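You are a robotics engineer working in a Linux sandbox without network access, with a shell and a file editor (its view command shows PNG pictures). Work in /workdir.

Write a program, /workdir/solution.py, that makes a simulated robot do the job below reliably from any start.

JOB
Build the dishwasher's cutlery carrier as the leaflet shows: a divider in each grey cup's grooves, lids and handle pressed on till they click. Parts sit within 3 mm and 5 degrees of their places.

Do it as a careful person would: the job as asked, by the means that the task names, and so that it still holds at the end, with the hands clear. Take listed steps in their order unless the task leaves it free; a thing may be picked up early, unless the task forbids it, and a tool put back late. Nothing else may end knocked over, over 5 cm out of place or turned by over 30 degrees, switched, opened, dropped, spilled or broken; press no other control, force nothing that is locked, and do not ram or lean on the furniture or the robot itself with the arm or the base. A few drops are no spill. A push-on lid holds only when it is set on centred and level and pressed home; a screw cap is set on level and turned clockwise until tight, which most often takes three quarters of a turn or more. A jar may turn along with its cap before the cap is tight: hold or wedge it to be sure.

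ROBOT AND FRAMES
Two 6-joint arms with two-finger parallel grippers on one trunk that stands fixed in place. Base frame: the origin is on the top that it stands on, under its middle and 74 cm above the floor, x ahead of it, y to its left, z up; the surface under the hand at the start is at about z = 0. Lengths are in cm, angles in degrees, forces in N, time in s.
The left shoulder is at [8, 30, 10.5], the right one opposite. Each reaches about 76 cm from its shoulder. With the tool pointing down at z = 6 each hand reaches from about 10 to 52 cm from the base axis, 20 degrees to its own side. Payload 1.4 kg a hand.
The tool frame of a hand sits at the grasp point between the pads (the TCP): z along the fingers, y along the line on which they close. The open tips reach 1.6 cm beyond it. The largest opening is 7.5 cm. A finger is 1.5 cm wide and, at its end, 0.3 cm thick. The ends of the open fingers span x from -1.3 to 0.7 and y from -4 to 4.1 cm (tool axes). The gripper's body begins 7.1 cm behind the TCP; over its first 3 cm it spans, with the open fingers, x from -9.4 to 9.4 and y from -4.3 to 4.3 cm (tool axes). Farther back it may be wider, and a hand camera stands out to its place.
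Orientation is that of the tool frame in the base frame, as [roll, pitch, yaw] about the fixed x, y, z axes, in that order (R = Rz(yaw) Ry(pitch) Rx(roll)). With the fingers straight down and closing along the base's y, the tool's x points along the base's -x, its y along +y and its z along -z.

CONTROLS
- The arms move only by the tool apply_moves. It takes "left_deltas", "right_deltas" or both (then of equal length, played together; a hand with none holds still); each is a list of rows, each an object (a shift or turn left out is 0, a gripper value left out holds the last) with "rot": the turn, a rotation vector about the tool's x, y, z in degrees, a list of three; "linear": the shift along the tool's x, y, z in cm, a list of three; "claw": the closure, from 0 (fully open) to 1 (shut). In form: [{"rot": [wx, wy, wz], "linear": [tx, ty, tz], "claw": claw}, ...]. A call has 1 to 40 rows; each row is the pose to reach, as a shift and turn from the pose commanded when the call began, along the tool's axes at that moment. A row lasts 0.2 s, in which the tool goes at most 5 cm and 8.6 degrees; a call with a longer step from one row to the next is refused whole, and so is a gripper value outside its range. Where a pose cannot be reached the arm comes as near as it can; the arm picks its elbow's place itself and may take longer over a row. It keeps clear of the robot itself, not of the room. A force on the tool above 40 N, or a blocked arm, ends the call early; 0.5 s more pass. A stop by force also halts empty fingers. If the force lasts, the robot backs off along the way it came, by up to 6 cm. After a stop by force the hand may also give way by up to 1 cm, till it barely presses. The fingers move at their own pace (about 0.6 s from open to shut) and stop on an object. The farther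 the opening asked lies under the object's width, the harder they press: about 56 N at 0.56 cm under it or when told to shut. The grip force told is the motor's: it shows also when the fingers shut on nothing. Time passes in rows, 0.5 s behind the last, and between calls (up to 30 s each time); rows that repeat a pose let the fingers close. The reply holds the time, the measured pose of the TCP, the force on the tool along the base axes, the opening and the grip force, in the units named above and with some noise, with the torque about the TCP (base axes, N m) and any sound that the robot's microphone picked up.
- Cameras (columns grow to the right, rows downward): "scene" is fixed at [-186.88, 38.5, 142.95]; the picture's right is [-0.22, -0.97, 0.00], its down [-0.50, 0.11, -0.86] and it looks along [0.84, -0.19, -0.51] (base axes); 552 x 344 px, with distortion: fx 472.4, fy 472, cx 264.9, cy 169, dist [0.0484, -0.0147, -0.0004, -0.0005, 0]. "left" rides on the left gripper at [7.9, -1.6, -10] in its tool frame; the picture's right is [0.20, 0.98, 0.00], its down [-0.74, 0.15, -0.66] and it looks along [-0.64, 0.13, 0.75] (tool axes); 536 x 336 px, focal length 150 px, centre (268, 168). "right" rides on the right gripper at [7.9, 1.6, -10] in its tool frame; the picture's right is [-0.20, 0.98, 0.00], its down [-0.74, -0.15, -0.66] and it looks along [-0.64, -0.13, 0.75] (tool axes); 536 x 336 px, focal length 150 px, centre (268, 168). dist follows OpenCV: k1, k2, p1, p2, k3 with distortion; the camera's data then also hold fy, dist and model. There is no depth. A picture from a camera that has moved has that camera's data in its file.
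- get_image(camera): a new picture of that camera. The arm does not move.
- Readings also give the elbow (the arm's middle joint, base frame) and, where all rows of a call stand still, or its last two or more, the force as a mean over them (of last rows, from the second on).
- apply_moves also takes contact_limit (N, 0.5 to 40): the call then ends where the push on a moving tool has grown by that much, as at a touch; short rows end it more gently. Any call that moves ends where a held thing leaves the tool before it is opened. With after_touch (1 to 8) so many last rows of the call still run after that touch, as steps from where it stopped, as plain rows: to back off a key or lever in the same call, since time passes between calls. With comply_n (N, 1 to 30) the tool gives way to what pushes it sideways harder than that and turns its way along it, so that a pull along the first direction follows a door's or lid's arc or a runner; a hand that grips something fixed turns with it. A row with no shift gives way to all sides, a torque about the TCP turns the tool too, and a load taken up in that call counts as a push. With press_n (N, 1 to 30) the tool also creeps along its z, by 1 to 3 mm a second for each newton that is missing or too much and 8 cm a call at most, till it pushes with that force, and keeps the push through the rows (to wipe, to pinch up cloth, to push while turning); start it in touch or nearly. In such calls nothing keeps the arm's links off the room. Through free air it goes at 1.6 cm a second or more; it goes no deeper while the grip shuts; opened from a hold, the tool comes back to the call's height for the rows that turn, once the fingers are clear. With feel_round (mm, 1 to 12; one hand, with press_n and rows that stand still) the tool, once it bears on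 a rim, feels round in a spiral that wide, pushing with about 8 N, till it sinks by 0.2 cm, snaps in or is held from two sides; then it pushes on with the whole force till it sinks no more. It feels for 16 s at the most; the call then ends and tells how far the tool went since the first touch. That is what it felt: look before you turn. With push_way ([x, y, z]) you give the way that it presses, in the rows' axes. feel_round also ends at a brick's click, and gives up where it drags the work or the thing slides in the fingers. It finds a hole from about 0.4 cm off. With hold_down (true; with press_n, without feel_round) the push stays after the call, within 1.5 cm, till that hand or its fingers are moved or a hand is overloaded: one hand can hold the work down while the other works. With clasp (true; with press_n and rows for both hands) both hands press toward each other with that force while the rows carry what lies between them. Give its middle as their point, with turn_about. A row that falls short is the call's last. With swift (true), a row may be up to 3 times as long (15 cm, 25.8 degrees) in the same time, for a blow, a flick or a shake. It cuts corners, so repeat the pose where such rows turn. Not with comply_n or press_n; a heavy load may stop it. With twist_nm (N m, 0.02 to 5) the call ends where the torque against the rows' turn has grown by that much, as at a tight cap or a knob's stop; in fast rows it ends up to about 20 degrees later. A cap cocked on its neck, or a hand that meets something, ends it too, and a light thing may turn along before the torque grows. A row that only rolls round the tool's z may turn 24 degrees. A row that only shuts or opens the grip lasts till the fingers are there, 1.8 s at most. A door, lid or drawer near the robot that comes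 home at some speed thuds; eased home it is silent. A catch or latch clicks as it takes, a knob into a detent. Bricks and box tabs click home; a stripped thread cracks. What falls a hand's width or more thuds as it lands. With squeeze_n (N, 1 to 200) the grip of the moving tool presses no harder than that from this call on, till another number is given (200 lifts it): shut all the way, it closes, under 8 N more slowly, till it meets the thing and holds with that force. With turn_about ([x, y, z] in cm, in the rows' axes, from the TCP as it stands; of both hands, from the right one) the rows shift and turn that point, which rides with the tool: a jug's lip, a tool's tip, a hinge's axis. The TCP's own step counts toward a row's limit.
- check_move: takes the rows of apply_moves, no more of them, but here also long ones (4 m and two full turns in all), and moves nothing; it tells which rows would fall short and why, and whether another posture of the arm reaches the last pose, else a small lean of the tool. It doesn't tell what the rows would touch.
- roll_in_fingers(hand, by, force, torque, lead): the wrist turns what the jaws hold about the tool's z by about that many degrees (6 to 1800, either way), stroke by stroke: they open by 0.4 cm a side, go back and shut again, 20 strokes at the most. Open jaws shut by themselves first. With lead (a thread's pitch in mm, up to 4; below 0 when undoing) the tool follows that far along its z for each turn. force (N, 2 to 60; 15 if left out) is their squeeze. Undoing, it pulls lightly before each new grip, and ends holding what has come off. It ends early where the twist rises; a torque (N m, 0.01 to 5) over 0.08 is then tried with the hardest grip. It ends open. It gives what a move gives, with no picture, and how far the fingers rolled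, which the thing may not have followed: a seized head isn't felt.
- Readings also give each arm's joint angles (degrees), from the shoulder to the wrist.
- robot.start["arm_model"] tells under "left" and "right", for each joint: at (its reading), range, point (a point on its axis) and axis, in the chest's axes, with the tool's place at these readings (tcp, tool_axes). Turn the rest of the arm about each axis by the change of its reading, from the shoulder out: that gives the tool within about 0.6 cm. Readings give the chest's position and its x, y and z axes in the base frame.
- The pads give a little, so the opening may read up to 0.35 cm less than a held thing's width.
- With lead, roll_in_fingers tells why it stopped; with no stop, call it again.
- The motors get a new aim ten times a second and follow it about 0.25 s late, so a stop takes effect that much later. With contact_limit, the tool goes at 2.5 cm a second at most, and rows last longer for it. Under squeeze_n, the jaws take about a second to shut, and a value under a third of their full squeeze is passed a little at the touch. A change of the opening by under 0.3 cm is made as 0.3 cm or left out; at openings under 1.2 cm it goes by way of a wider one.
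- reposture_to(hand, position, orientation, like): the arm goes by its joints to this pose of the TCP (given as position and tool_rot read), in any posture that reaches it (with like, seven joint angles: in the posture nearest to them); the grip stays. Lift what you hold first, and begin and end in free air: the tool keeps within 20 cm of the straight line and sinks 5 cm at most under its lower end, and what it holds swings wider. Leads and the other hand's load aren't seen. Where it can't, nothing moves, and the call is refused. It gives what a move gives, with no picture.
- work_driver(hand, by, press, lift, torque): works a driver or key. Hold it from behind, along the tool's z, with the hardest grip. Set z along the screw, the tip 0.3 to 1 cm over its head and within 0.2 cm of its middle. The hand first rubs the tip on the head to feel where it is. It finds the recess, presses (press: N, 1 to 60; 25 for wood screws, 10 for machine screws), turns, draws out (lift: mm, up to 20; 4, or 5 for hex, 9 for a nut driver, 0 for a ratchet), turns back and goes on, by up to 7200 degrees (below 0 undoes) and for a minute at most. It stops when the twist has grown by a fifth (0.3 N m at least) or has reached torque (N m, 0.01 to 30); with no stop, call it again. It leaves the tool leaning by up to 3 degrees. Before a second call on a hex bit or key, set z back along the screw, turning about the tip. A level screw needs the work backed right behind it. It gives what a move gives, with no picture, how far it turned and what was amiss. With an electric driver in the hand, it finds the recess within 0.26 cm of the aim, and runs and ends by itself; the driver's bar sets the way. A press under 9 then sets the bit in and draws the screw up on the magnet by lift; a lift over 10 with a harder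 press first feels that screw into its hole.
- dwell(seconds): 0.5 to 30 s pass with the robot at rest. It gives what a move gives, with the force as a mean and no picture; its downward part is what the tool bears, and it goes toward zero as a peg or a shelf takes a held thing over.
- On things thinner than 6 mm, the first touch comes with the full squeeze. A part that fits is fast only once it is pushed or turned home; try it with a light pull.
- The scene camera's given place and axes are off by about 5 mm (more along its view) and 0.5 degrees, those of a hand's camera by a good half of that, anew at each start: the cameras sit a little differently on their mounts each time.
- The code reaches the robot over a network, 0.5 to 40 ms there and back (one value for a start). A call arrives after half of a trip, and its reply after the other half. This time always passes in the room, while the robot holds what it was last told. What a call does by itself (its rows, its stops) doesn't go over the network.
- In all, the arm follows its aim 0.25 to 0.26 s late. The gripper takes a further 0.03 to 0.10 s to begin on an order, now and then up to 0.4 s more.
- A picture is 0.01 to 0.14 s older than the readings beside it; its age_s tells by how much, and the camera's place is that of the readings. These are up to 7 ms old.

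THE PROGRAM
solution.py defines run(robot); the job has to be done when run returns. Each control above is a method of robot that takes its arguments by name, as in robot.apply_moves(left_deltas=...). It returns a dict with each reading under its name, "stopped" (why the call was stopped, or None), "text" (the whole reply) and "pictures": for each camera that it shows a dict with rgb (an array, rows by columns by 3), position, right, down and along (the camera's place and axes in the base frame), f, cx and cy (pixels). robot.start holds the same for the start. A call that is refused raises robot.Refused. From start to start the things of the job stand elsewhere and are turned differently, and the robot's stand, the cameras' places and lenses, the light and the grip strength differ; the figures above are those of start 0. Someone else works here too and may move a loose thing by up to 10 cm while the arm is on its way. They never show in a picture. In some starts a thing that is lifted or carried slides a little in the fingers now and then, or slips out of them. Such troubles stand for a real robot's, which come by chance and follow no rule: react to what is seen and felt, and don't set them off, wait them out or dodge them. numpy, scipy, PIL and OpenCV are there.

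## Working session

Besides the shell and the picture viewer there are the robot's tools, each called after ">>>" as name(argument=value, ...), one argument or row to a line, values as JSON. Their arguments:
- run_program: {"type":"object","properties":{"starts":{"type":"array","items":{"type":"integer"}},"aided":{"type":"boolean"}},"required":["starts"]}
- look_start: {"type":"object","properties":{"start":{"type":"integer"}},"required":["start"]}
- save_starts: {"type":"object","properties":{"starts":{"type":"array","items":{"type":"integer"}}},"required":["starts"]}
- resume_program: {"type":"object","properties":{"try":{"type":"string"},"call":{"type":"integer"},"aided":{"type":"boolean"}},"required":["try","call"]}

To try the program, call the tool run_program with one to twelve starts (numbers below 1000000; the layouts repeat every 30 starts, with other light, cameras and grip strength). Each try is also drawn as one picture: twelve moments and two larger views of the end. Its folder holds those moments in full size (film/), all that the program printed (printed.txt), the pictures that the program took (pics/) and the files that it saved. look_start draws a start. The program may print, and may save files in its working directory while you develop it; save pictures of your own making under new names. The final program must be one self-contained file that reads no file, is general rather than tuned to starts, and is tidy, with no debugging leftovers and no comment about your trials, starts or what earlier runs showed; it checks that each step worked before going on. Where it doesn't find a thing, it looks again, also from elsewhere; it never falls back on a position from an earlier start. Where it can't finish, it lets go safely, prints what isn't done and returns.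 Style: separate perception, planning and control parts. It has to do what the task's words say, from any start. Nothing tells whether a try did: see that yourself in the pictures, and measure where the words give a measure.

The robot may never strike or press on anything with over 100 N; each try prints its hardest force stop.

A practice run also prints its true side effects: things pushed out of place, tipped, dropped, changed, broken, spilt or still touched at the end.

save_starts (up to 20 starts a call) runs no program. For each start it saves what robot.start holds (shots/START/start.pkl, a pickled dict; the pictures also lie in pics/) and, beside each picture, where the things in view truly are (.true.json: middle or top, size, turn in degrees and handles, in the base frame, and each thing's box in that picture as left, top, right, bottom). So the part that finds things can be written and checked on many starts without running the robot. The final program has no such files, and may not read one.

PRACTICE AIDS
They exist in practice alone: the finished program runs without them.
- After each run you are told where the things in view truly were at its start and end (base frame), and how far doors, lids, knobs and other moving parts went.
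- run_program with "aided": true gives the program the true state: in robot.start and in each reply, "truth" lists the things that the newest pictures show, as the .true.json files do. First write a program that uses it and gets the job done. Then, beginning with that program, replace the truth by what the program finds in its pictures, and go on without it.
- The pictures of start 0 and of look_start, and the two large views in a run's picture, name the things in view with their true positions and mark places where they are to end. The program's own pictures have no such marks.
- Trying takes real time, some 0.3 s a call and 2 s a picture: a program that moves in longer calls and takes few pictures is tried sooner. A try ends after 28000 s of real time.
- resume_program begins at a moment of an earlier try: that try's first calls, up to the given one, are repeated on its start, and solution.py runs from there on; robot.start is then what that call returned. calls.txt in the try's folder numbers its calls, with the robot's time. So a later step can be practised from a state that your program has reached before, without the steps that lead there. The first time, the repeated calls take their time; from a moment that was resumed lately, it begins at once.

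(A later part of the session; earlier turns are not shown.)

```bash
cd /workdir; ls; wc -l src/*.py; cat src/a_geometry.py src/b_parts.py
```

```text
dev
pics
runs
shots
solution.py
src
start0
  231 src/a_geometry.py
  139 src/b_parts.py
  459 src/c_perception.py
  198 src/d_search.py
  373 src/e_planning.py
  141 src/f_control.py
  288 src/g_job.py
 1829 total
"""Builds the dishwasher's cutlery carrier: cups, dividers, lids and handle, in the leaflet's order.

Lengths are in cm and angles in degrees, unless a name says otherwise. A pose is a 4 x 4 matrix.
A twist is a small motion: a shift, then a rotation vector in radians.
"""
import contextlib
import functools
import itertools

import cv2
import numpy as np
from scipy.linalg import block_diag
from scipy.spatial.transform import Rotation


class Setback(Exception):
    """A step did not work out; the job looks again and goes on from what it sees."""


# ======================================================================================
# Geometry
# ======================================================================================

def shift(x, y, z):
    pose = np.eye(4)
    pose[:3, 3] = x, y, z
    return pose


def turn(axis, degrees):
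    """The rotation about 'x', 'y' or 'z'; an array of angles gives an array of poses."""
    angle = np.radians(degrees)
    i, j = {"x": (1, 2), "y": (2, 0), "z": (0, 1)}[axis]
    pose = np.zeros(np.shape(angle) + (4, 4)) + np.eye(4)
    pose[..., i, i] = pose[..., j, j] = np.cos(angle)
    pose[..., j, i] = np.sin(angle)
    pose[..., i, j] = -np.sin(angle)
    return pose


def inverse(pose):
    result = np.zeros_like(pose)
    result[..., :3, :3] = np.swapaxes(pose[..., :3, :3], -1, -2)
    result[..., :3, 3:] = -result[..., :3, :3] @ pose[..., :3, 3:]
    result[..., 3, 3] = 1
    return result


def carry(pose, points):
    return points @ np.swapaxes(pose[..., :3, :3], -1, -2) + pose[..., None, :3, 3]


def from_twist(twist):
    pose = shift(*twist[:3])
    pose[:3, :3] = cv2.Rodrigues(np.array(twist[3:], float))[0]
    return pose


def to_twist(pose):
    return np.r_[pose[:3, 3], Rotation.from_matrix(pose[:3, :3]).as_rotvec()]


def adjoint(pose):
    """Turns a twist in the pose's own axes into one in its parent's axes."""
    x, y, z = pose[:3, 3]
    result = np.zeros((6, 6))
    result[:3, :3] = result[3:, 3:] = pose[:3, :3]
    result[:3, 3:] = np.array([[0, -z, y], [z, 0, -x], [-y, x, 0]]) @ pose[:3, :3]
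    return result


def spread(*sigmas, about=np.eye(4)):
    """The covariance of a twist, from three deviations in cm and three in degrees along a pose's axes."""
    return adjoint(about) * np.r_[sigmas[:3], np.radians(sigmas[3:])] ** 2 @ adjoint(about).T


def gap(a, b):
    """The distance and the angle between two poses."""
    twist = to_twist(inverse(a) @ b)
    return np.linalg.norm(twist[:3]), np.degrees(np.linalg.norm(twist[3:]))


def heading(pose):
    return np.degrees(np.arctan2(pose[1, 0], pose[0, 0]))


def on_table(x, y, yaw):
    """A level pose at the table's height; arrays of the three give an array of poses."""
    pose = turn("z", yaw)
    pose[..., 0, 3], pose[..., 1, 3] = x, y
    return pose


def pointing_down(position, yaw=0.0, pitch=0.0):
    """A tool pose whose camera faces along yaw, the fingers leaning that way by pitch."""
    return shift(*position) @ turn("z", yaw) @ turn("y", 180 - pitch)


def raised(pose, height):
    return shift(0, 0, height) @ pose


def between(a, b, share):
    return a @ from_twist(share * to_twist(inverse(a) @ b))


def beads(start, end, step):
    count = int(np.ceil(np.linalg.norm(np.subtract(end, start)[:3]) / step)) + 1
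    return np.linspace(start, end, count)


# ======================================================================================
# The robot's build
# ======================================================================================

SIDES = {"left": 1, "right": -1}
JOINT_LOW = np.array([-148.0, -88, 2, -88, 2, -118])
JOINT_HIGH = np.array([173.0, 118, 175, 88, 178, 118])
UPPER_ARM, FOREARM, WRIST_LINK = 26.4, np.array([24.5, 0, 6.0]), 7.4
TOOL = shift(16.63, 0, -4.4) @ turn("y", 90)
OPEN = 7.5


def arm_base(sign):
    return shift(6, 30 * sign, 10.49)


def link_frames(sign, joints):
    """The frames of the six joints and of the tool, for one posture or an array of them."""
    q = np.moveaxis(joints, -1, 0)
    steps = [turn("z", -sign * q[0]),
             shift(2, 0, 0) @ turn("y", q[1]),
             shift(0, 0, UPPER_ARM) @ turn("y", q[2] - 90),
             shift(*FOREARM) @ turn("y", q[3]),
             shift(WRIST_LINK, 0, 0) @ turn("z", sign * (q[4] - 90)),
             turn("x", -sign * q[5]),
             TOOL]
    return list(itertools.accumulate(steps, np.matmul, initial=arm_base(sign)))[1:]


def joint_axes(sign, frames):
    """Each joint's twist per radian, as columns, in the base frame."""
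    columns = [(-sign, 2), (1, 1), (1, 1), (1, 1), (sign, 2), (-sign, 0)]
    axes = np.stack([way * f[..., :3, k] for (way, k), f in zip(columns, frames)], -2)
    origins = np.stack([f[..., :3, 3] for f in frames[:6]], -2)
    return np.swapaxes(np.concatenate([np.cross(origins, axes), axes], -1), -1, -2)


def solve_joints(sign, tool):
    """The elbow-up posture that gives a tool pose (or an array of them); NaN beyond reach."""
    wrist = inverse(arm_base(sign)) @ tool @ inverse(TOOL)
    x, y, z = np.moveaxis(wrist[..., :3, 3], -1, 0)
    azimuth = np.degrees(np.arctan2(y, x))
    local = turn("z", -azimuth) @ wrist
    side = np.degrees(np.arcsin(np.clip(local[..., 1, 0], -1, 1)))
    pitch = (np.degrees(np.arctan2(-local[..., 2, 0], local[..., 0, 0])) + 90) % 360 - 90
    rest = turn("z", -side) @ turn("y", -pitch) @ local
    roll = np.degrees(np.arctan2(rest[..., 2, 1], rest[..., 1, 1]))
    out = np.hypot(x, y) - 2 - WRIST_LINK * np.cos(np.radians(pitch))
    up = z + WRIST_LINK * np.sin(np.radians(pitch))
    span, fore = np.hypot(out, up), np.linalg.norm(FOREARM)
    with np.errstate(invalid="ignore"):
        at_elbow = np.arccos((UPPER_ARM ** 2 + fore ** 2 - span ** 2) / (2 * UPPER_ARM * fore))
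        at_shoulder = np.arccos((UPPER_ARM ** 2 + span ** 2 - fore ** 2) / (2 * UPPER_ARM * span))
    shoulder = np.degrees(np.arctan2(out, up) - at_shoulder)
    elbow = 180 - np.degrees(at_elbow - np.arctan2(FOREARM[2], FOREARM[0]))
    return np.stack([-sign * azimuth, shoulder, elbow, pitch - shoulder - elbow + 90,
                     90 + sign * side, -sign * roll], -1)


def joint_room(joints):
    """Degrees left to the nearest joint limit."""
    return np.nan_to_num(np.minimum(joints - JOINT_LOW, JOINT_HIGH - joints).min(-1), nan=-99)


def gravity_torques(sign, frames):
    """What the links' weight puts on each joint, in N m."""
    masses = [(1, (0, 0, 13), 1.4), (2, (12, 0, 5), 1.0), (3, (5, 0, 2), 0.45),
              (4, (0, 0, 0), 0.4), (5, (7, 0, 0), 0.7)]
    axes = joint_axes(sign, frames)
    torques = 0
    for link, centre, mass in masses:
        x, y = np.moveaxis((frames[link] @ np.r_[centre, 1])[..., :2, None], -2, 0)
        rise = axes[..., 2, :] + axes[..., 3, :] * y - axes[..., 4, :] * x
        torques = torques - 0.098 * mass * rise * (np.arange(6) <= link)
    return torques


def camera_mount(sign):
    pose = shift(7.92, -1.64 * sign, -10.02)
    axes = [[0.2035 * sign, 0.979, 0], [-0.7385, 0.1535 * sign, -0.6566], [-0.643, 0.1337 * sign, 0.7542]]
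    pose[:3, :3] = Rotation.from_matrix(np.transpose(axes)).as_matrix()
    return pose


# A finger's corners in the tool frame; y counts outward from its gripping face.
FINGER = np.array([[0.75, 0, 1.4], [0.75, 0.25, 1.4], [-0.5, 0, 1.6], [-0.5, 0.25, 1.6],
                   [0.8, 0, -1.3], [0.8, 0.75, -1.3], [-2.4, 0, -1.3], [-2.4, 0.75, -1.3],
                   [0.8, 0, -5.6], [0.8, 2.45, -5.6], [-5.8, 0, -5.6], [-5.8, 2.5, -5.6]])

# The outline of the open right hand as its camera sees it: line ends in the tool frame.
HAND_OUTLINE = np.array([
    [-5.20, 6.43, -6.10, 0.73, 6.22, -6.27], [0.80, 6.17, -5.54, 0.83, 4.52, -1.64],
    [0.83, 4.40, -1.23, 0.83, 3.98, 1.07], [-4.53, 3.81, -5.17, -0.26, 3.65, 0.97],
    [0.69, -6.02, -6.82, 0.67, -6.03, -5.08], [0.69, -5.98, -4.89, 0.68, -4.48, -1.25],
    [0.70, -4.38, -0.83, 0.76, -3.95, 1.13], [-4.14, -3.68, -3.78, -0.40, -3.63, 1.14],
    [-0.02, 2.99, -7.10, -0.04, 0.16, -7.12], [0.48, -0.46, -6.35, 0.46, -1.54, -6.32],
    [-4.02, 2.76, -10.17, -4.02, 2.83, -9.19], [-4.05, -2.87, -10.15, -4.03, -2.91, -9.01],
]).reshape(-1, 2, 3)


def finger_corners(opening):
    return [(FINGER + [0, opening / 2, 0]) * [1, way, 1] for way in (1, -1)]


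# Balls that enclose the arm: link, then x, y, z and radius of the first and the last ball of a row.
ARM_BALLS = [(1, (0, 0, 7, 5), (0, 0, 26.4, 4.8)), (2, (3, 0, 5, 4), (24.5, 0, 6, 4)),
             (3, (3, 0, 0, 4), (7.4, 0, 4, 4.5)), (5, (0, 0, 0, 3.8), (6, 0, 0, 3.5)),
             (6, (-7.8, -4.4, -7.6, 1.8), (-7.8, 4.4, -7.6, 1.8)),
             (6, (-4.4, -4.4, -7.6, 1.9), (-4.4, 4.4, -7.6, 1.9)),
             (6, (-0.8, -4.4, -7.6, 1.8), (-0.8, 4.4, -7.6, 1.8)),
             (6, (1, 0, -12, 1.8), (6, 0, -11, 1.8)), (6, (8.5, -1.6, -10.7, 2), (8.5, 1.6, -10.7, 2))]


def arm_balls(frames):
    """Centres and radii of the balls round an arm, its fingers left out."""
    rows = [(link, beads(first, last, 0.9 * first[3])) for link, first, last in ARM_BALLS]
    return (np.concatenate([carry(frames[link], row[:, :3]) for link, row in rows], -2),
            np.concatenate([row[:, 3] for _, row in rows]))


# ======================================================================================
# The parts
# ======================================================================================

class Solid:
    """A shape that is symmetric in x and y, built by adding and cutting out boxes in turn.

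    A box is (x0, x1, y0, y1, z0, z1, filled). The shape keeps points along its edges.
    """

    def __init__(self, boxes, spacing=0.3):
        mirrored = [(np.round([sorted((sx * b[0], sx * b[1])), sorted((sy * b[2], sy * b[3])), b[4:6]], 3), b[6])
                    for b in boxes for sx in (1, -1) for sy in (1, -1)]
        self.cuts = [np.unique([ends[axis] for ends, _ in mirrored]) for axis in range(3)]
        self.filled = np.zeros([len(c) + 1 for c in self.cuts], bool)
        for ends, filled in mirrored:
            self.filled[tuple(slice(*np.searchsorted(c, e) + 1) for c, e in zip(self.cuts, ends))] = filled
        self.low, self.high = (np.array([c[end] for c in self.cuts]) for end in (0, -1))
        rows = np.concatenate([row for axis in range(3) for row in self._edges(axis, spacing)])
        self.points, self.along, self.outward = rows[:, :3], rows[:, 3:6], rows[:, 6:9]
        self.convex = rows[:, 9] > 0

    def _edges(self, a, spacing):
        """Yields rows of point, direction, outward signs and convexity for the edges along axis a."""
        b, c = (a + 1) % 3, (a + 2) % 3
        cells = self.filled.transpose(a, b, c).astype(int)
        codes = cells[:, :-1, :-1] + 2 * cells[:, 1:, :-1] + 4 * cells[:, :-1, 1:] + 8 * cells[:, 1:, 1:]
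        corners = {1: (1, 1, 1), 2: (-1, 1, 1), 4: (1, -1, 1), 8: (-1, -1, 1),
                   14: (-1, -1, 0), 13: (1, -1, 0), 11: (-1, 1, 0), 7: (1, 1, 0)}
        for j, k in zip(*np.nonzero(np.isin(codes, list(corners)).any(0))):
            stop = 0
            for code, run in itertools.groupby(codes[:, j, k]):
                start, stop = stop, stop + len(list(run))
                if code not in corners:
                    continue
                first, last = self.cuts[a][start - 1], self.cuts[a][stop - 1]
                if last - first > 0.32:
                    rows = np.zeros((max(1, round((last - first) / spacing)), 10))
                    rows[:, a] = first + (np.arange(len(rows)) + 0.5) / len(rows) * (last - first)
                    rows[:, [b, c, 3 + a]] = self.cuts[b][j], self.cuts[c][k], 1
                    rows[:, [6 + b, 6 + c, 9]] = corners[code]
                    yield rows

    def hides(self, eye, points):
        """Whether the shape lies between the eye and each point."""
        rays = points - eye
        rays[np.abs(rays) < 1e-9] = 1e-9
        ends = np.stack([self.low - eye, self.high - eye])[:, None] / rays
        near, far = np.maximum(ends.min(0).max(1), 0), np.minimum(ends.max(0).min(1), 1)
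        hidden = np.zeros(len(points), bool)
        index = np.nonzero(near < far)[0]
        if len(index):
            rays = rays[index]
            steps = np.concatenate([(c - e) / r[:, None] for c, e, r in zip(self.cuts, eye, rays.T)], 1)
            steps = np.sort(np.clip(steps, near[index, None], far[index, None]), 1)
            row, column = np.nonzero(np.diff(steps) > 1e-6)
            middles = eye + (steps[row, column] + steps[row, column + 1])[:, None] / 2 * rays[row]
            inside = self.filled[tuple(np.searchsorted(c, m) for c, m in zip(self.cuts, middles.T))]
            hidden[index[row[inside]]] = True
        return hidden


CUBE = np.array(list(itertools.product((-1, 1), repeat=3)))
WOOD, GREY, GREEN, BLUE = range(4)


class Kind:
    """A sort of thing: its plain body (boxes), the hue of each box and the openings that detail it."""

    def __init__(self, name, hues, body, details=(), spacing=0.3):
        self.name, self.rests, self.least_quality = name, [np.eye(4)], 0.2
        self.plain = Solid([box + (True,) for box in body], spacing)
        self.fine = Solid([box + (True,) for box in body] + list(details), spacing)
        corners = np.reshape(body, (-1, 3, 2))
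        self.box_middles, self.box_halves = corners.mean(2), np.diff(corners)[..., 0] / 2
        grids = [itertools.product(*(beads([a], [b], 1.5)[:, 0] for a, b in box)) for box in corners]
        grid = np.array([point for grid in grids for point in grid])
        self.dots = np.unique(np.round(np.concatenate([grid, grid * [-1, -1, 1]]), 2), axis=0)
        self.middle = (self.plain.low + self.plain.high) / 2
        self.boxes = np.array([(middle + half * CUBE) * [way, way, 1]
                               for middle, half in zip(self.box_middles, self.box_halves) for way in (1, -1)])
        self.box_hues = np.repeat(np.broadcast_to(hues, len(body)), 2)

    def distance(self, points):
        """How far points in the thing's own axes are from its body; below zero inside it."""
        folded = np.c_[np.abs(points[:, :2]), points[:, 2]]
        beyond = np.abs(folded[:, None] - self.box_middles) - self.box_halves
        return (np.linalg.norm(np.maximum(beyond, 0), axis=2) + np.minimum(beyond.max(2), 0)).min(1)


def holes(xs, ys, zs):
    return [(*x, *y, *z, False) for x in xs for y in ys for z in zs]


def slots(middles, width):
    return [(m - width / 2, m + width / 2) for m in middles]


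CUP_HEIGHT, CUP_FLOOR = 10.0, 0.3
CUP_BODY = [(2.6, 2.9, -4.5, 4.5, 0, 10), (-2.9, 2.9, 4.2, 4.5, 0, 10), (-2.9, 2.9, -4.5, 4.5, 0, 0.3)]
CUP_SLOTS = (holes(slots((0, 1.04, 2.08), 0.4), [(4.2, 4.5)], [(1, 3.6), (4.2, 8.8)])
             + holes([(2.6, 2.9)], slots(0.975 * np.arange(0.5, 4), 0.4), [(1, 3.6), (4.2, 8.8)]))
LID_BODY = [(-2.9, 2.9, -4.5, 4.5, 0.7, 1), (-1.5, 1.5, -0.57, 0.57, 1, 2.6)]
LID_SKIRT = [(2.4, 2.55, 0, 4.15, 0, 0.7, True), (0, 2.55, 4.0, 4.15, 0, 0.7, True)]

GREY_CUP = Kind("grey cup", GREY, CUP_BODY, CUP_SLOTS)
GREEN_CUP = Kind("green cup", GREEN, CUP_BODY, CUP_SLOTS)
BLUE_LID = Kind("slotted lid", BLUE, LID_BODY,
                LID_SKIRT + holes([(0, 0.8), (1.13, 2.4)], [(0.17, 2.08), (2.42, 4)], [(0.7, 1)]))
GREEN_LID = Kind("mesh lid", GREEN, LID_BODY, LID_SKIRT)
DIVIDER = Kind("divider", GREY, [(-2.55, 2.55, -0.13, 0.13, 0, 8.9)],
               holes([(0, 0.26), (0.76, 1.28), (1.78, 2.05)], [(0, 0.13)], [(0.5, 4.2), (4.7, 8.4)]))
FRAME = Kind("frame", GREY,
             [(-12.5, 12.5, -4.85, 4.85, 0, 0.35), (-12.5, 12.5, 4.62, 4.85, 0, 2.85),
              (-0.1, 0.1, -4.85, 4.85, 0, 2.85), (6.1, 6.3, -4.85, 4.85, 0, 2.85),
              (12.3, 12.5, -4.85, 4.85, 0, 2.85), (13.0, 14.45, -1.43, 1.43, 0, 3.6)],
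             holes([(k * 1.045 + 0.21, min(k * 1.045 + 0.84, 12.1)) for k in range(12)],
                   [(0.2, 2.22), (2.62, 4.4)], [(0, 0.35)])
             + [(12.5, 14.8, 0, 1.2, 0, 0.35, True), (12.5, 13.0, 0, 0.8, 0, 2.5, True),
                (13.27, 14.2, 0, 1.18, 0.35, 3.6, False)])
HANDLE = Kind("handle", (GREY, GREY, BLUE), [(13.45, 14.05, -1, 1, 0, 17.6), (-14.05, 14.05, -1, 1, 16.95, 17.6),
                                  (-5.5, 5.5, -1.15, 1.15, 16.05, 17.75)])
DIVIDER_STAND = Kind("divider stand", WOOD, [(-11.5, 11.5, -3, 3, 0, 1.2), (-3, 3, -0.6, 0.6, 0, 3),
                                               (4.8, 10.8, -0.6, 0.6, 0, 3)], spacing=0.5)
HANDLE_STAND = Kind("handle stand", WOOD, [(-15, 15, -3, 3, 0, 1.2), (13, 14.5, -1.45, 1.45, 0, 3.4)],
                    spacing=0.5)
LEAFLET = Kind("leaflet", GREY, [(-21, 21, -0.1, 0.1, 0, 30)], spacing=1.0)
TRUNK = Kind("trunk", GREY, [(-5.5, 5.5, -5.5, 5.5, 0, 7), (-3.5, 3.5, -3.5, 3.5, 0, 12), (-2, 2, -2, 2, 0, 70)],
             spacing=3)

LEAFLET.rests, LEAFLET.least_quality = [turn("x", 30)], 0.15

CUPS, LIDS = (GREY_CUP, GREEN_CUP), (BLUE_LID, GREEN_LID)
STAND_FLOOR, DIVIDER_PITCH = 1.2, 7.8
FRAME_FLOOR, FRAME_WALL, SOCKET_TOP, BAY_PITCH = 0.35, 2.85, 3.6, 6.2
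LID_SKIRT_HEIGHT = 0.7
CLICKS = {BLUE_LID: 1, GREEN_LID: 1, HANDLE: 1}
```

```bash
cd /workdir; cat src/c_perception.py
```

```text
# ======================================================================================
# Perception
# ======================================================================================

class Picture:
    """A hand camera's picture, prepared for measuring edges and colours."""

    def __init__(self, shot, hand):
        rgb = shot["rgb"].astype(np.float32)
        self.height, self.width = rgb.shape[:2]
        self.focal, self.centre = shot["f"], np.array([shot["cx"], shot["cy"]]) - 0.5
        self.tone = cv2.GaussianBlur(np.log(rgb + 20), (0, 0), 0.6)
        self.rgb, self.hand, self.joints, self.opening = rgb, hand, hand.joints, hand.opening
        slopes = np.hypot(*np.gradient(self.tone.mean(2)))
        self.contrast = np.clip(0.2 * np.percentile(slopes, 97), 0.035, 0.06)

    def blind(self):
        """Marks the pixels that the camera's own hand takes up."""
        mask = np.zeros((self.height, self.width), np.uint8)
        housing = np.array([[73, 168], [-47, 168], [-87, 128], [-117, 83], [-104, 56], [108, 56], [103, 108]])
        cv2.fillPoly(mask, [np.int32(housing * [-self.hand.sign, 1] + self.centre + 0.5)], 1)
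        for corners in finger_corners(self.opening):
            for piece in (corners[:8], corners[4:]):
                pixels = np.int32(np.round(self.project(carry(inverse(self.hand.mount()), piece))))
                cv2.fillConvexPoly(mask, cv2.convexHull(pixels), 1)
        return cv2.dilate(mask, np.ones((5, 5), np.uint8))

    def to_camera(self):
        return inverse(self.hand.camera_at(self.joints))

    def size_of(self, kind, pose):
        """How large a thing at this pose in the camera shows."""
        points = carry(pose, kind.plain.points[::8])
        return np.sum(self.shows(points) / np.maximum(np.linalg.norm(points, axis=1), 15) ** 2)

    def project(self, points):
        return self.focal * points[..., :2] / np.maximum(points[..., 2:], 0.5) + self.centre

    def shows(self, points):
        """Whether points (in the camera's axes) fall into the free part of the picture."""
        pixels = self.project(points)
        inside = (points[..., 2] > 1.5) & (pixels > 2).all(-1) & (pixels < [self.width - 3, self.height - 3]).all(-1)
        return inside & (self.lookup(self.blind, pixels) == 0)

    def lookup(self, layer, pixels):
        columns = np.clip(pixels[..., 0] + 0.5, 0, self.width - 1).astype(int)
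        rows = np.clip(pixels[..., 1] + 0.5, 0, self.height - 1).astype(int)
        return layer[rows, columns]

    def hues(self):
        """Each pixel's class of colour; the hand's dark grey housing gives the white balance."""
        housing = self.rgb[-28:-4, self.width // 2 - 18:self.width // 2 + 18].mean((0, 1))
        tone = np.log(cv2.GaussianBlur(self.rgb, (0, 0), 0.7) + 5) - np.log(housing + 5)
        chroma = tone[..., [0, 2]] - tone[..., [1]]
        classes = {WOOD: (0.2, -0.22), GREY: (0, 0), GREEN: (-0.7, -0.06), BLUE: (-0.4, 0.4)}
        return np.argmin([np.sum((chroma - np.float32(classes[hue])) ** 2, -1) for hue in sorted(classes)], 0)

    def directions(self):
        """For each pixel and eight directions, how well an edge nearby runs that way."""
        grey = self.tone.mean(2, keepdims=True)
        vivid = grey + 2 * (self.tone - grey)
        dx, dy = (cv2.Sobel(vivid, -1, *order, scale=1 / 8) for order in ((1, 0), (0, 1)))
        xx, yy, xy = (np.mean(product, 2) for product in (dx * dx, dy * dy, dx * dy))
        strength, across = (xx + yy) / (xx + yy + 0.05 ** 2), np.arctan2(2 * xy, xx - yy)
        layers = np.dstack([strength * np.maximum(-np.cos(across - k * np.pi / 4), 0) ** 3 for k in range(8)])
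        layers = cv2.GaussianBlur(cv2.dilate(np.float32(layers), np.ones((3, 3))), (0, 0), 1.0)
        return layers - 0.5 * cv2.blur(layers, (15, 15))

    def edges_across(self, pixels, normals, reach):
        """Scans across each pixel in half-pixel steps: the edges' offsets and strengths (0 to 1)."""
        steps = np.arange(-reach - 1, reach + 1.1, 0.5, dtype=np.float32)
        line = np.float32(pixels)[:, None] + steps[:, None] * np.float32(normals)[:, None]
        sideways = np.float32(normals[:, None, ::-1] * [1, -1])
        profile = sum(cv2.remap(self.tone, line + k * sideways, None, cv2.INTER_LINEAR,
                                borderMode=cv2.BORDER_REPLICATE) for k in (-1, 0, 1)) / 3
        red, green, blue = np.moveaxis(profile[:, 2:] - profile[:, :-2], -1, 0)
        grey = (red + green + blue) / 3
        slope = np.sqrt(grey ** 2 + 4 * ((red - grey) ** 2 + (green - grey) ** 2 + (blue - grey) ** 2))
        before, here, after = slope[:, :-2], slope[:, 1:-1], slope[:, 2:]
        peak = (here >= after) & (here > before)
        offsets = steps[2:-2] + 0.25 * peak * (before - after) / np.minimum(before - 2 * here + after, -1e-6)
        return offsets, peak * here ** 2 / (here ** 2 + self.contrast ** 2)


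class Edges:
    """Points on a thing's edges, in its own axes, that a picture should show."""

    def __init__(self, picture, points, along):
        self.picture, self.points, self.along = picture, points, along
        self.share, self.clarity = 1.0, np.ones(len(points))

    @classmethod
    def in_view(cls, picture, solid, pose, screens=(), most=600):
        """The solid's edges that neither it nor the screens (solid, pose in the camera) hide."""
        eye = inverse(pose)[:3, 3]
        facing = ((eye - solid.points) * solid.outward > 0).sum(1)
        index = np.nonzero(np.where(solid.convex, facing > 0, facing == 2))[0]
        lifted = solid.points + 0.02 * solid.outward
        index = index[~solid.hides(eye, lifted[index])]
        unscreened = max(len(index), 1)
        index = index[picture.shows(carry(pose, solid.points[index]))]
        for other, other_pose in screens:
            camera = inverse(other_pose)
            index = index[~other.hides(camera[:3, 3], carry(camera @ pose, lifted[index]))]
        chosen = index[np.linspace(0, len(index) - 1, min(len(index), most)).astype(int)]
        edges = cls(picture, solid.points[chosen], solid.along[chosen])
        edges.share = len(index) / unscreened
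        if len(index):
            edges.discount_crowded(pose, solid.points[index], solid.along[index])
        return edges

    def discount_crowded(self, pose, points, along):
        """Trusts an edge less where a parallel one runs too near for the picture to tell them apart."""
        pixels, normals, _, _ = self.linearise(pose)
        apart = np.float32(self.picture.project(carry(pose, points)))[None] - np.float32(pixels)[:, None]
        across = np.abs(apart[..., 0] * normals[:, :1] + apart[..., 1] * normals[:, 1:])
        lengthwise = np.abs(apart[..., 0] * normals[:, 1:] - apart[..., 1] * normals[:, :1])
        rival = (across > 0.4) & (lengthwise < 2.5) & (self.along @ along.T > 0.5)
        self.clarity = np.clip((np.where(rival, across, 9).min(1) / 2.5) ** 2, 0.15, 1)

    def linearise(self, pose):
        """Pixels, normals, the pixels' shift along these per twist of the thing, and weights."""
        points, along = carry(pose, self.points), self.along @ pose[:3, :3].T
        depth = np.maximum(points[:, 2:], 1.0)
        tangents = along[:, :2] * depth - points[:, :2] * along[:, 2:]
        lengths = np.linalg.norm(tangents, axis=1, keepdims=True) + 1e-9
        normals = tangents[:, ::-1] * [-1, 1] / lengths
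        scale = self.picture.focal / depth
        gradient = np.c_[normals, -(normals * points[:, :2] / depth).sum(1)] * scale @ pose[:3, :3]
        weights = np.minimum(0.15 * lengths * scale / depth, 1)[:, 0] * self.clarity
        return self.picture.project(points), normals, np.c_[gradient, np.cross(self.points, gradient)], weights

    def doubt(self, pose, covariance):
        """How many pixels the edges may be off."""
        _, _, jacobian, weights = self.linearise(pose)
        return np.sqrt(np.average((jacobian @ covariance * jacobian).sum(1), weights=weights))

    def search(self, pose, twist, covariance, scale, rng):
        """The best of many twists that move the edges by about `scale` pixels."""
        pixels, normals, jacobian, weights = self.linearise(pose @ from_twist(twist))
        prior = np.linalg.inv(covariance)
        narrowed = np.linalg.inv(prior + jacobian.T * weights @ jacobian / (weights.sum() * scale ** 2))
        trials = rng.standard_normal((700, 6)) @ np.linalg.cholesky(narrowed).T * 1.3
        trials[0] = 0
        reach, width = np.ceil(3 * scale), max(0.8, scale / 3)
        _, strengths = self.picture.edges_across(pixels, normals, reach)
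        table = np.zeros_like(strengths)
        for k in range(-int(4 * width), int(4 * width) + 1):
            np.maximum(table, np.roll(strengths, k, 1) * np.float32(np.exp(-(k / width) ** 2 / 8)), out=table)
        table[:, [0, -1]] = 0.2
        columns = np.clip(2 * (np.float32(trials) @ np.float32(jacobian.T) + reach) + 0.5, 0, table.shape[1] - 1)
        scores = table[np.arange(len(table)), columns.astype(np.int32)] @ weights / weights.sum()
        trials += twist
        return trials[np.argmax(scores - 0.004 * (trials @ prior * trials).sum(1))]

    def refine(self, pose, twist, covariance):
        """Draws the edges onto the nearest ones in the picture: twist, its information and a score."""
        prior = np.linalg.inv(covariance)
        for width in (1.5, 1.2, 1.0, 0.8, 0.8):
            pixels, normals, jacobian, weights = self.linearise(pose @ from_twist(twist))
            offsets, strengths = self.picture.edges_across(pixels, normals, np.ceil(2.5 * width))
            strengths = strengths * np.exp(-0.5 * (offsets / width) ** 2)
            best = np.arange(len(pixels)), strengths.argmax(1)
            independent = 30 / (30 + weights.sum())
            weighted = jacobian.T * weights * strengths[best] * independent / (0.5 * width) ** 2
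            information = weighted @ jacobian
            twist = twist + np.linalg.solve(information + prior, weighted @ offsets[best] - prior @ twist)
        return twist, information, np.average(strengths[best], weights=weights)


class Fit:
    """Where a picture shows a thing that was expected at `pose` in the camera, give or take `covariance`."""

    def __init__(self, picture, kind, pose, covariance, screens, rng):
        self.score = self.size = self.doubt = 0.0
        edges, twist = Edges.in_view(picture, kind.plain, pose, screens, 250), np.zeros(6)
        self.share = edges.share
        if len(edges.points) < 15:
            return
        self.doubt = edges.doubt(pose, covariance)
        scale = min(1.5 * self.doubt, 14)
        while scale > 4:
            twist = edges.search(pose, twist, covariance, scale, rng)
            scale /= 2
        edges = Edges.in_view(picture, kind.fine, pose @ from_twist(twist), screens)
        if len(edges.points) < 15:
            return
        while scale > 1.2:
            twist = edges.search(pose, twist, covariance, scale, rng)
            scale /= 2
        twist, self.information, self.score = edges.refine(pose, twist, covariance)
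        self.pull = np.linalg.solve(covariance, twist)
        self.pose = pose @ from_twist(twist)
        self.size = edges.linearise(self.pose)[3].sum()

    def good(self):
        """A strong match, the stronger where it could have caught the wrong edges."""
        return self.size > 25 and self.score > (0.45 if self.share > 0.55 or self.doubt < 2.5 else 0.62)


class Hand:
    """What is known of one arm: its readings, and by how much the true hand lies off them."""

    BASE, OFFSET, SAG, PLAY, TOOL, MOUNT = (slice(k, k + 6) for k in range(0, 36, 6))
    PLAY_COVARIANCE = np.diag([0.15, 0.15, 0.2, 0.25, 0.3, 0.3]) ** 2

    def __init__(self, world, side):
        self.world, self.side, self.sign = world, side, SIDES[side]
        mean = np.zeros(36)
        mean[self.BASE] = 0, 0, -0.3, 0, np.radians(-1.1), 0
        mean[self.SAG] = 0, 0.07, 0.07, 0.5, 0.15, 0
        self.slot = world.extend(mean, block_diag(
            spread(0.8, 0.3, 0.4, 0.3, 0.5, 0.3), np.diag([0.5, 0.6, 1, 1, 1.3, 2]) ** 2,
            np.diag([0.01, 0.04, 0.1, 0.2, 0.2, 0.01]) ** 2, self.PLAY_COVARIANCE,
            spread(0.25, 0.25, 0.3, 0.3, 0.3, 0.3), spread(0.15, 0.16, 0.25, 0.2, 0.2, 0.2)))
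        self.joints, self.opening, self.grip = np.zeros(6), OPEN, None

    def read(self, reply):
        tool = shift(*reply[self.side + "_position"])
        tool[:3, :3] = Rotation.from_euler("xyz", reply[self.side + "_tool_rot"], degrees=True).as_matrix()
        joints, finer = np.delete(reply[self.side + "_joint angles"], 2), solve_joints(self.sign, tool)
        if np.all(np.abs(finer - joints) < 1):
            joints = finer
        self.assume(joints)
        self.opening = reply[self.side + "_grip_width"]

    def assume(self, joints):
        """Takes the arm to stand at these readings; the joints' play is forgotten as far as they differ."""
        moved = np.abs(joints - self.joints)
        kept = np.exp(-(moved + 0.3 * moved.max()) / 25)
        self.world.fade(self.slot[self.PLAY], kept, self.PLAY_COVARIANCE * (1 - kept ** 2))
        self.joints = joints

    def frames(self, joints):
        """The true frames of links and tool at these joint readings."""
        errors = self.world.state[self.slot]
        sag = errors[self.SAG] * gravity_torques(self.sign, link_frames(self.sign, joints))
        base = arm_base(self.sign) @ from_twist(errors[self.BASE]) @ inverse(arm_base(self.sign))
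        frames = [base @ f for f in link_frames(self.sign, joints + errors[self.OFFSET] + errors[self.PLAY] + sag)]
        frames[-1] = frames[-1] @ from_twist(errors[self.TOOL])
        return frames

    def joints_for(self, tool):
        """The joint readings at which the tool truly has this pose (or array of poses)."""
        joints = wanted = solve_joints(self.sign, tool)
        for _ in range(3):
            joints = joints + wanted - solve_joints(self.sign, self.frames(joints)[-1])
        return joints

    def pose(self):
        return self.frames(self.joints)[-1]

    def mount(self):
        return camera_mount(self.sign) @ from_twist(self.world.state[self.slot[self.MOUNT]])

    def camera_at(self, joints):
        return self.frames(joints)[-1] @ self.mount()

    def camera(self):
        return self.camera_at(self.joints)

    def locate(self):
        """The tool's pose, and its twist in the base frame per change of the world's state."""
        frames = self.frames(self.joints)
        per_degree = np.radians(joint_axes(self.sign, frames))
        torques = gravity_torques(self.sign, frames)
        jacobian = np.zeros((6, len(self.world.state)))
        jacobian[:, self.slot[:self.MOUNT.start]] = np.hstack([
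            adjoint(arm_base(self.sign)), per_degree, per_degree * torques, per_degree, adjoint(frames[-1])])
        return frames[-1], jacobian

    def locate_camera(self):
        tool, jacobian = self.locate()
        camera = tool @ self.mount()
        jacobian[:, self.slot[self.MOUNT]] = adjoint(camera)
        return camera, jacobian


class Part:
    """A thing whose pose is tracked: on the table, in a hand or seated in another part."""

    def __init__(self, world, kind):
        self.world, self.kind, self.found = world, kind, False
        self.slot = world.extend(np.zeros(6), np.eye(6))
        self.parent, self.anchor, self.slack = None, np.eye(4), np.zeros((6, 6))

    def put(self, parent, pose, covariance, slack=None):
        """Sets the pose anew, in the axes of the parent (None for the table).

        The slack tells how the part may shift unnoticed; it is the covariance if left out.
        """
        self.parent, self.anchor, self.slack = parent, pose, covariance if slack is None else slack
        self.world.fade(self.slot, np.zeros(6), covariance)
        self.found = True

    def lay(self, pose, sigma=0.3):
        """Sets the pose anew as one of rest on the table."""
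        level = inverse(pose) @ shift(*pose[:2, 3], 0)
        self.put(None, pose, spread(sigma, sigma, 0.02, 0.05, 0.05, min(10 * sigma, 30), about=level),
                 spread(0.3, 0.3, 0.02, 0.05, 0.05, 3, about=level))

    def lose(self):
        """Keeps the pose only as a hint where to look for the part."""
        self.put(None, self.pose(), np.eye(6))
        self.found = False

    def root(self):
        """The part at the bottom of the assembly that this one is in."""
        return self.parent.root() if isinstance(self.parent, Part) else self

    def members(self):
        return [part for part in self.world.stock if part.root() is self]

    def loosen(self, covariance):
        self.world.fade(self.slot, np.ones(6), covariance)

    def local(self):
        return self.anchor @ from_twist(self.world.state[self.slot])

    def pose(self):
        return self.local() if self.parent is None else self.parent.pose() @ self.local()

    def locate(self):
        pose, jacobian = np.eye(4), np.zeros((6, len(self.world.state)))
        if self.parent is not None:
            pose, jacobian = self.parent.locate()
        pose = pose @ self.local()
        jacobian[:, self.slot] = adjoint(pose)
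        return pose, jacobian


class World:
    """A Kalman filter over both arms' errors and the poses of all things found."""

    def __init__(self):
        self.state, self.covariance = np.zeros(0), np.zeros((0, 0))
        self.rng = np.random.default_rng(0)
        self.hands = {side: Hand(self, side) for side in SIDES}
        self.stock = []

    @property
    def parts(self):
        """The things whose place is known."""
        return [part for part in self.stock if part.root().found]

    def missing(self):
        return [part for part in self.stock if part.root() is part and not part.found]

    def extend(self, mean, covariance):
        self.state, self.covariance = np.r_[self.state, mean], block_diag(self.covariance, covariance)
        return np.arange(len(self.state))[-len(mean):]

    def fade(self, slot, kept, covariance):
        self.state[slot] *= kept
        self.covariance[slot] *= kept[:, None]
        self.covariance[:, slot] *= kept
        self.covariance[np.ix_(slot, slot)] += covariance

    def add(self, kind, *placing):
        self.stock.append(Part(self, kind))
        if placing:
            self.stock[-1].put(*placing)
        return self.stock[-1]

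    def all(self, kind):
        return [part for part in self.parts if part.kind is kind]

    def other(self, hand):
        return next(other for other in self.hands.values() if other is not hand)

    def load(self, hand):
        """The part in that hand, if any."""
        return next((part for part in self.parts if part.parent is hand), None)

    def seen_from(self, hand, thing):
        """A thing's pose in the hand's camera, and its own twist per change of the state."""
        camera, camera_jacobian = hand.locate_camera()
        pose, jacobian = thing.locate()
        return inverse(camera) @ pose, adjoint(inverse(pose)) @ (jacobian - camera_jacobian)

    def absorb(self, hand, thing, measured, information, pull):
        """Corrects the state by a fit: the thing's pose in the camera, and which way the edges still pull it."""
        start = self.state.copy()
        for _ in range(2):
            pose, jacobian = self.seen_from(hand, thing)
            cross = self.covariance @ jacobian.T
            gain = cross @ np.linalg.inv(np.eye(6) + information @ jacobian @ cross)
            miss = to_twist(inverse(pose) @ measured) + jacobian @ (self.state - start)
            self.state = start + gain @ (pull + information @ miss)
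        self.covariance -= gain @ information @ cross.T
        self.covariance = (self.covariance + self.covariance.T) / 2

    def measure_mount(self, hand, picture):
        """Finds how the camera sits on the open hand from the hand's outline."""
        lines = HAND_OUTLINE * [1, -hand.sign, 1]
        points = np.concatenate([np.linspace(a, b, 21)[1::2] for a, b in lines])
        along = np.repeat(lines[:, 1] - lines[:, 0], 10, 0)
        edges = Edges(picture, points, along / np.linalg.norm(along, axis=1, keepdims=True))
        pose, jacobian = self.seen_from(hand, hand)
        covariance, twist = jacobian @ self.covariance @ jacobian.T, np.zeros(6)
        for scale in (6, 3, 1.5):
            twist = edges.search(pose, twist, covariance, scale, self.rng)
        twist, information, score = edges.refine(pose, twist, covariance)
        if score > 0.45:
            self.absorb(hand, hand, pose @ from_twist(twist), information, np.linalg.solve(covariance, twist))

    @contextlib.contextmanager
    def as_in(self, picture):
        """Takes the arm to stand, for a while, as it did when it took an earlier picture."""
        now = picture.hand.joints
        picture.hand.assume(picture.joints)
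        yield picture.hand
        picture.hand.assume(now)

    @contextlib.contextmanager
    def on_trial(self, missing):
        """Undoes what is learnt while a missing thing is tried at some place."""
        before = self.state.copy(), self.covariance.copy()
        yield
        (self.state, self.covariance), missing.found = before, False

    def screens(self, hand):
        """Each known thing's pose in the hand's camera."""
        camera = inverse(hand.camera())
        return {part: camera @ part.pose() for part in self.parts}

    def fit(self, hand, picture, part):
        """Fits one part, or finds it a little shifted, and takes a good fit in."""
        pose, jacobian = self.seen_from(hand, part)
        screens = [(other.kind.plain, place) for other, place in self.screens(hand).items() if other is not part]
        covariance, root = jacobian @ self.covariance @ jacobian.T, part.root()
        fit = Fit(picture, part.kind, pose, covariance, screens, self.rng)
        if fit.score < 0.7 and fit.share > 0.25:
            lever = jacobian[:, root.slot]
            shifted = Fit(picture, part.kind, pose, covariance + lever @ root.slack @ lever.T, screens, self.rng)
            if shifted.good() and shifted.score > fit.score + 0.05:
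                root.loosen(root.slack)
                fit = shifted
        if fit.good():
            self.absorb(hand, part, fit.pose, fit.information, fit.pull)
        return fit

    def largest_first(self, hand, picture):
        screens = self.screens(hand)
        return sorted(screens, key=lambda part: -picture.size_of(part.kind, screens[part]))

    def track(self, hand, picture, wanted=(), most=6):
        """Fits the wanted things and those that show best, and returns their fits."""
        order = [part for rank, part in enumerate(self.largest_first(hand, picture)) if rank < most or part in wanted]
        fits = {}
        for part in order + list(wanted):
            if part not in fits or not fits[part].good():
                fits[part] = self.fit(hand, picture, part)
        return fits
```

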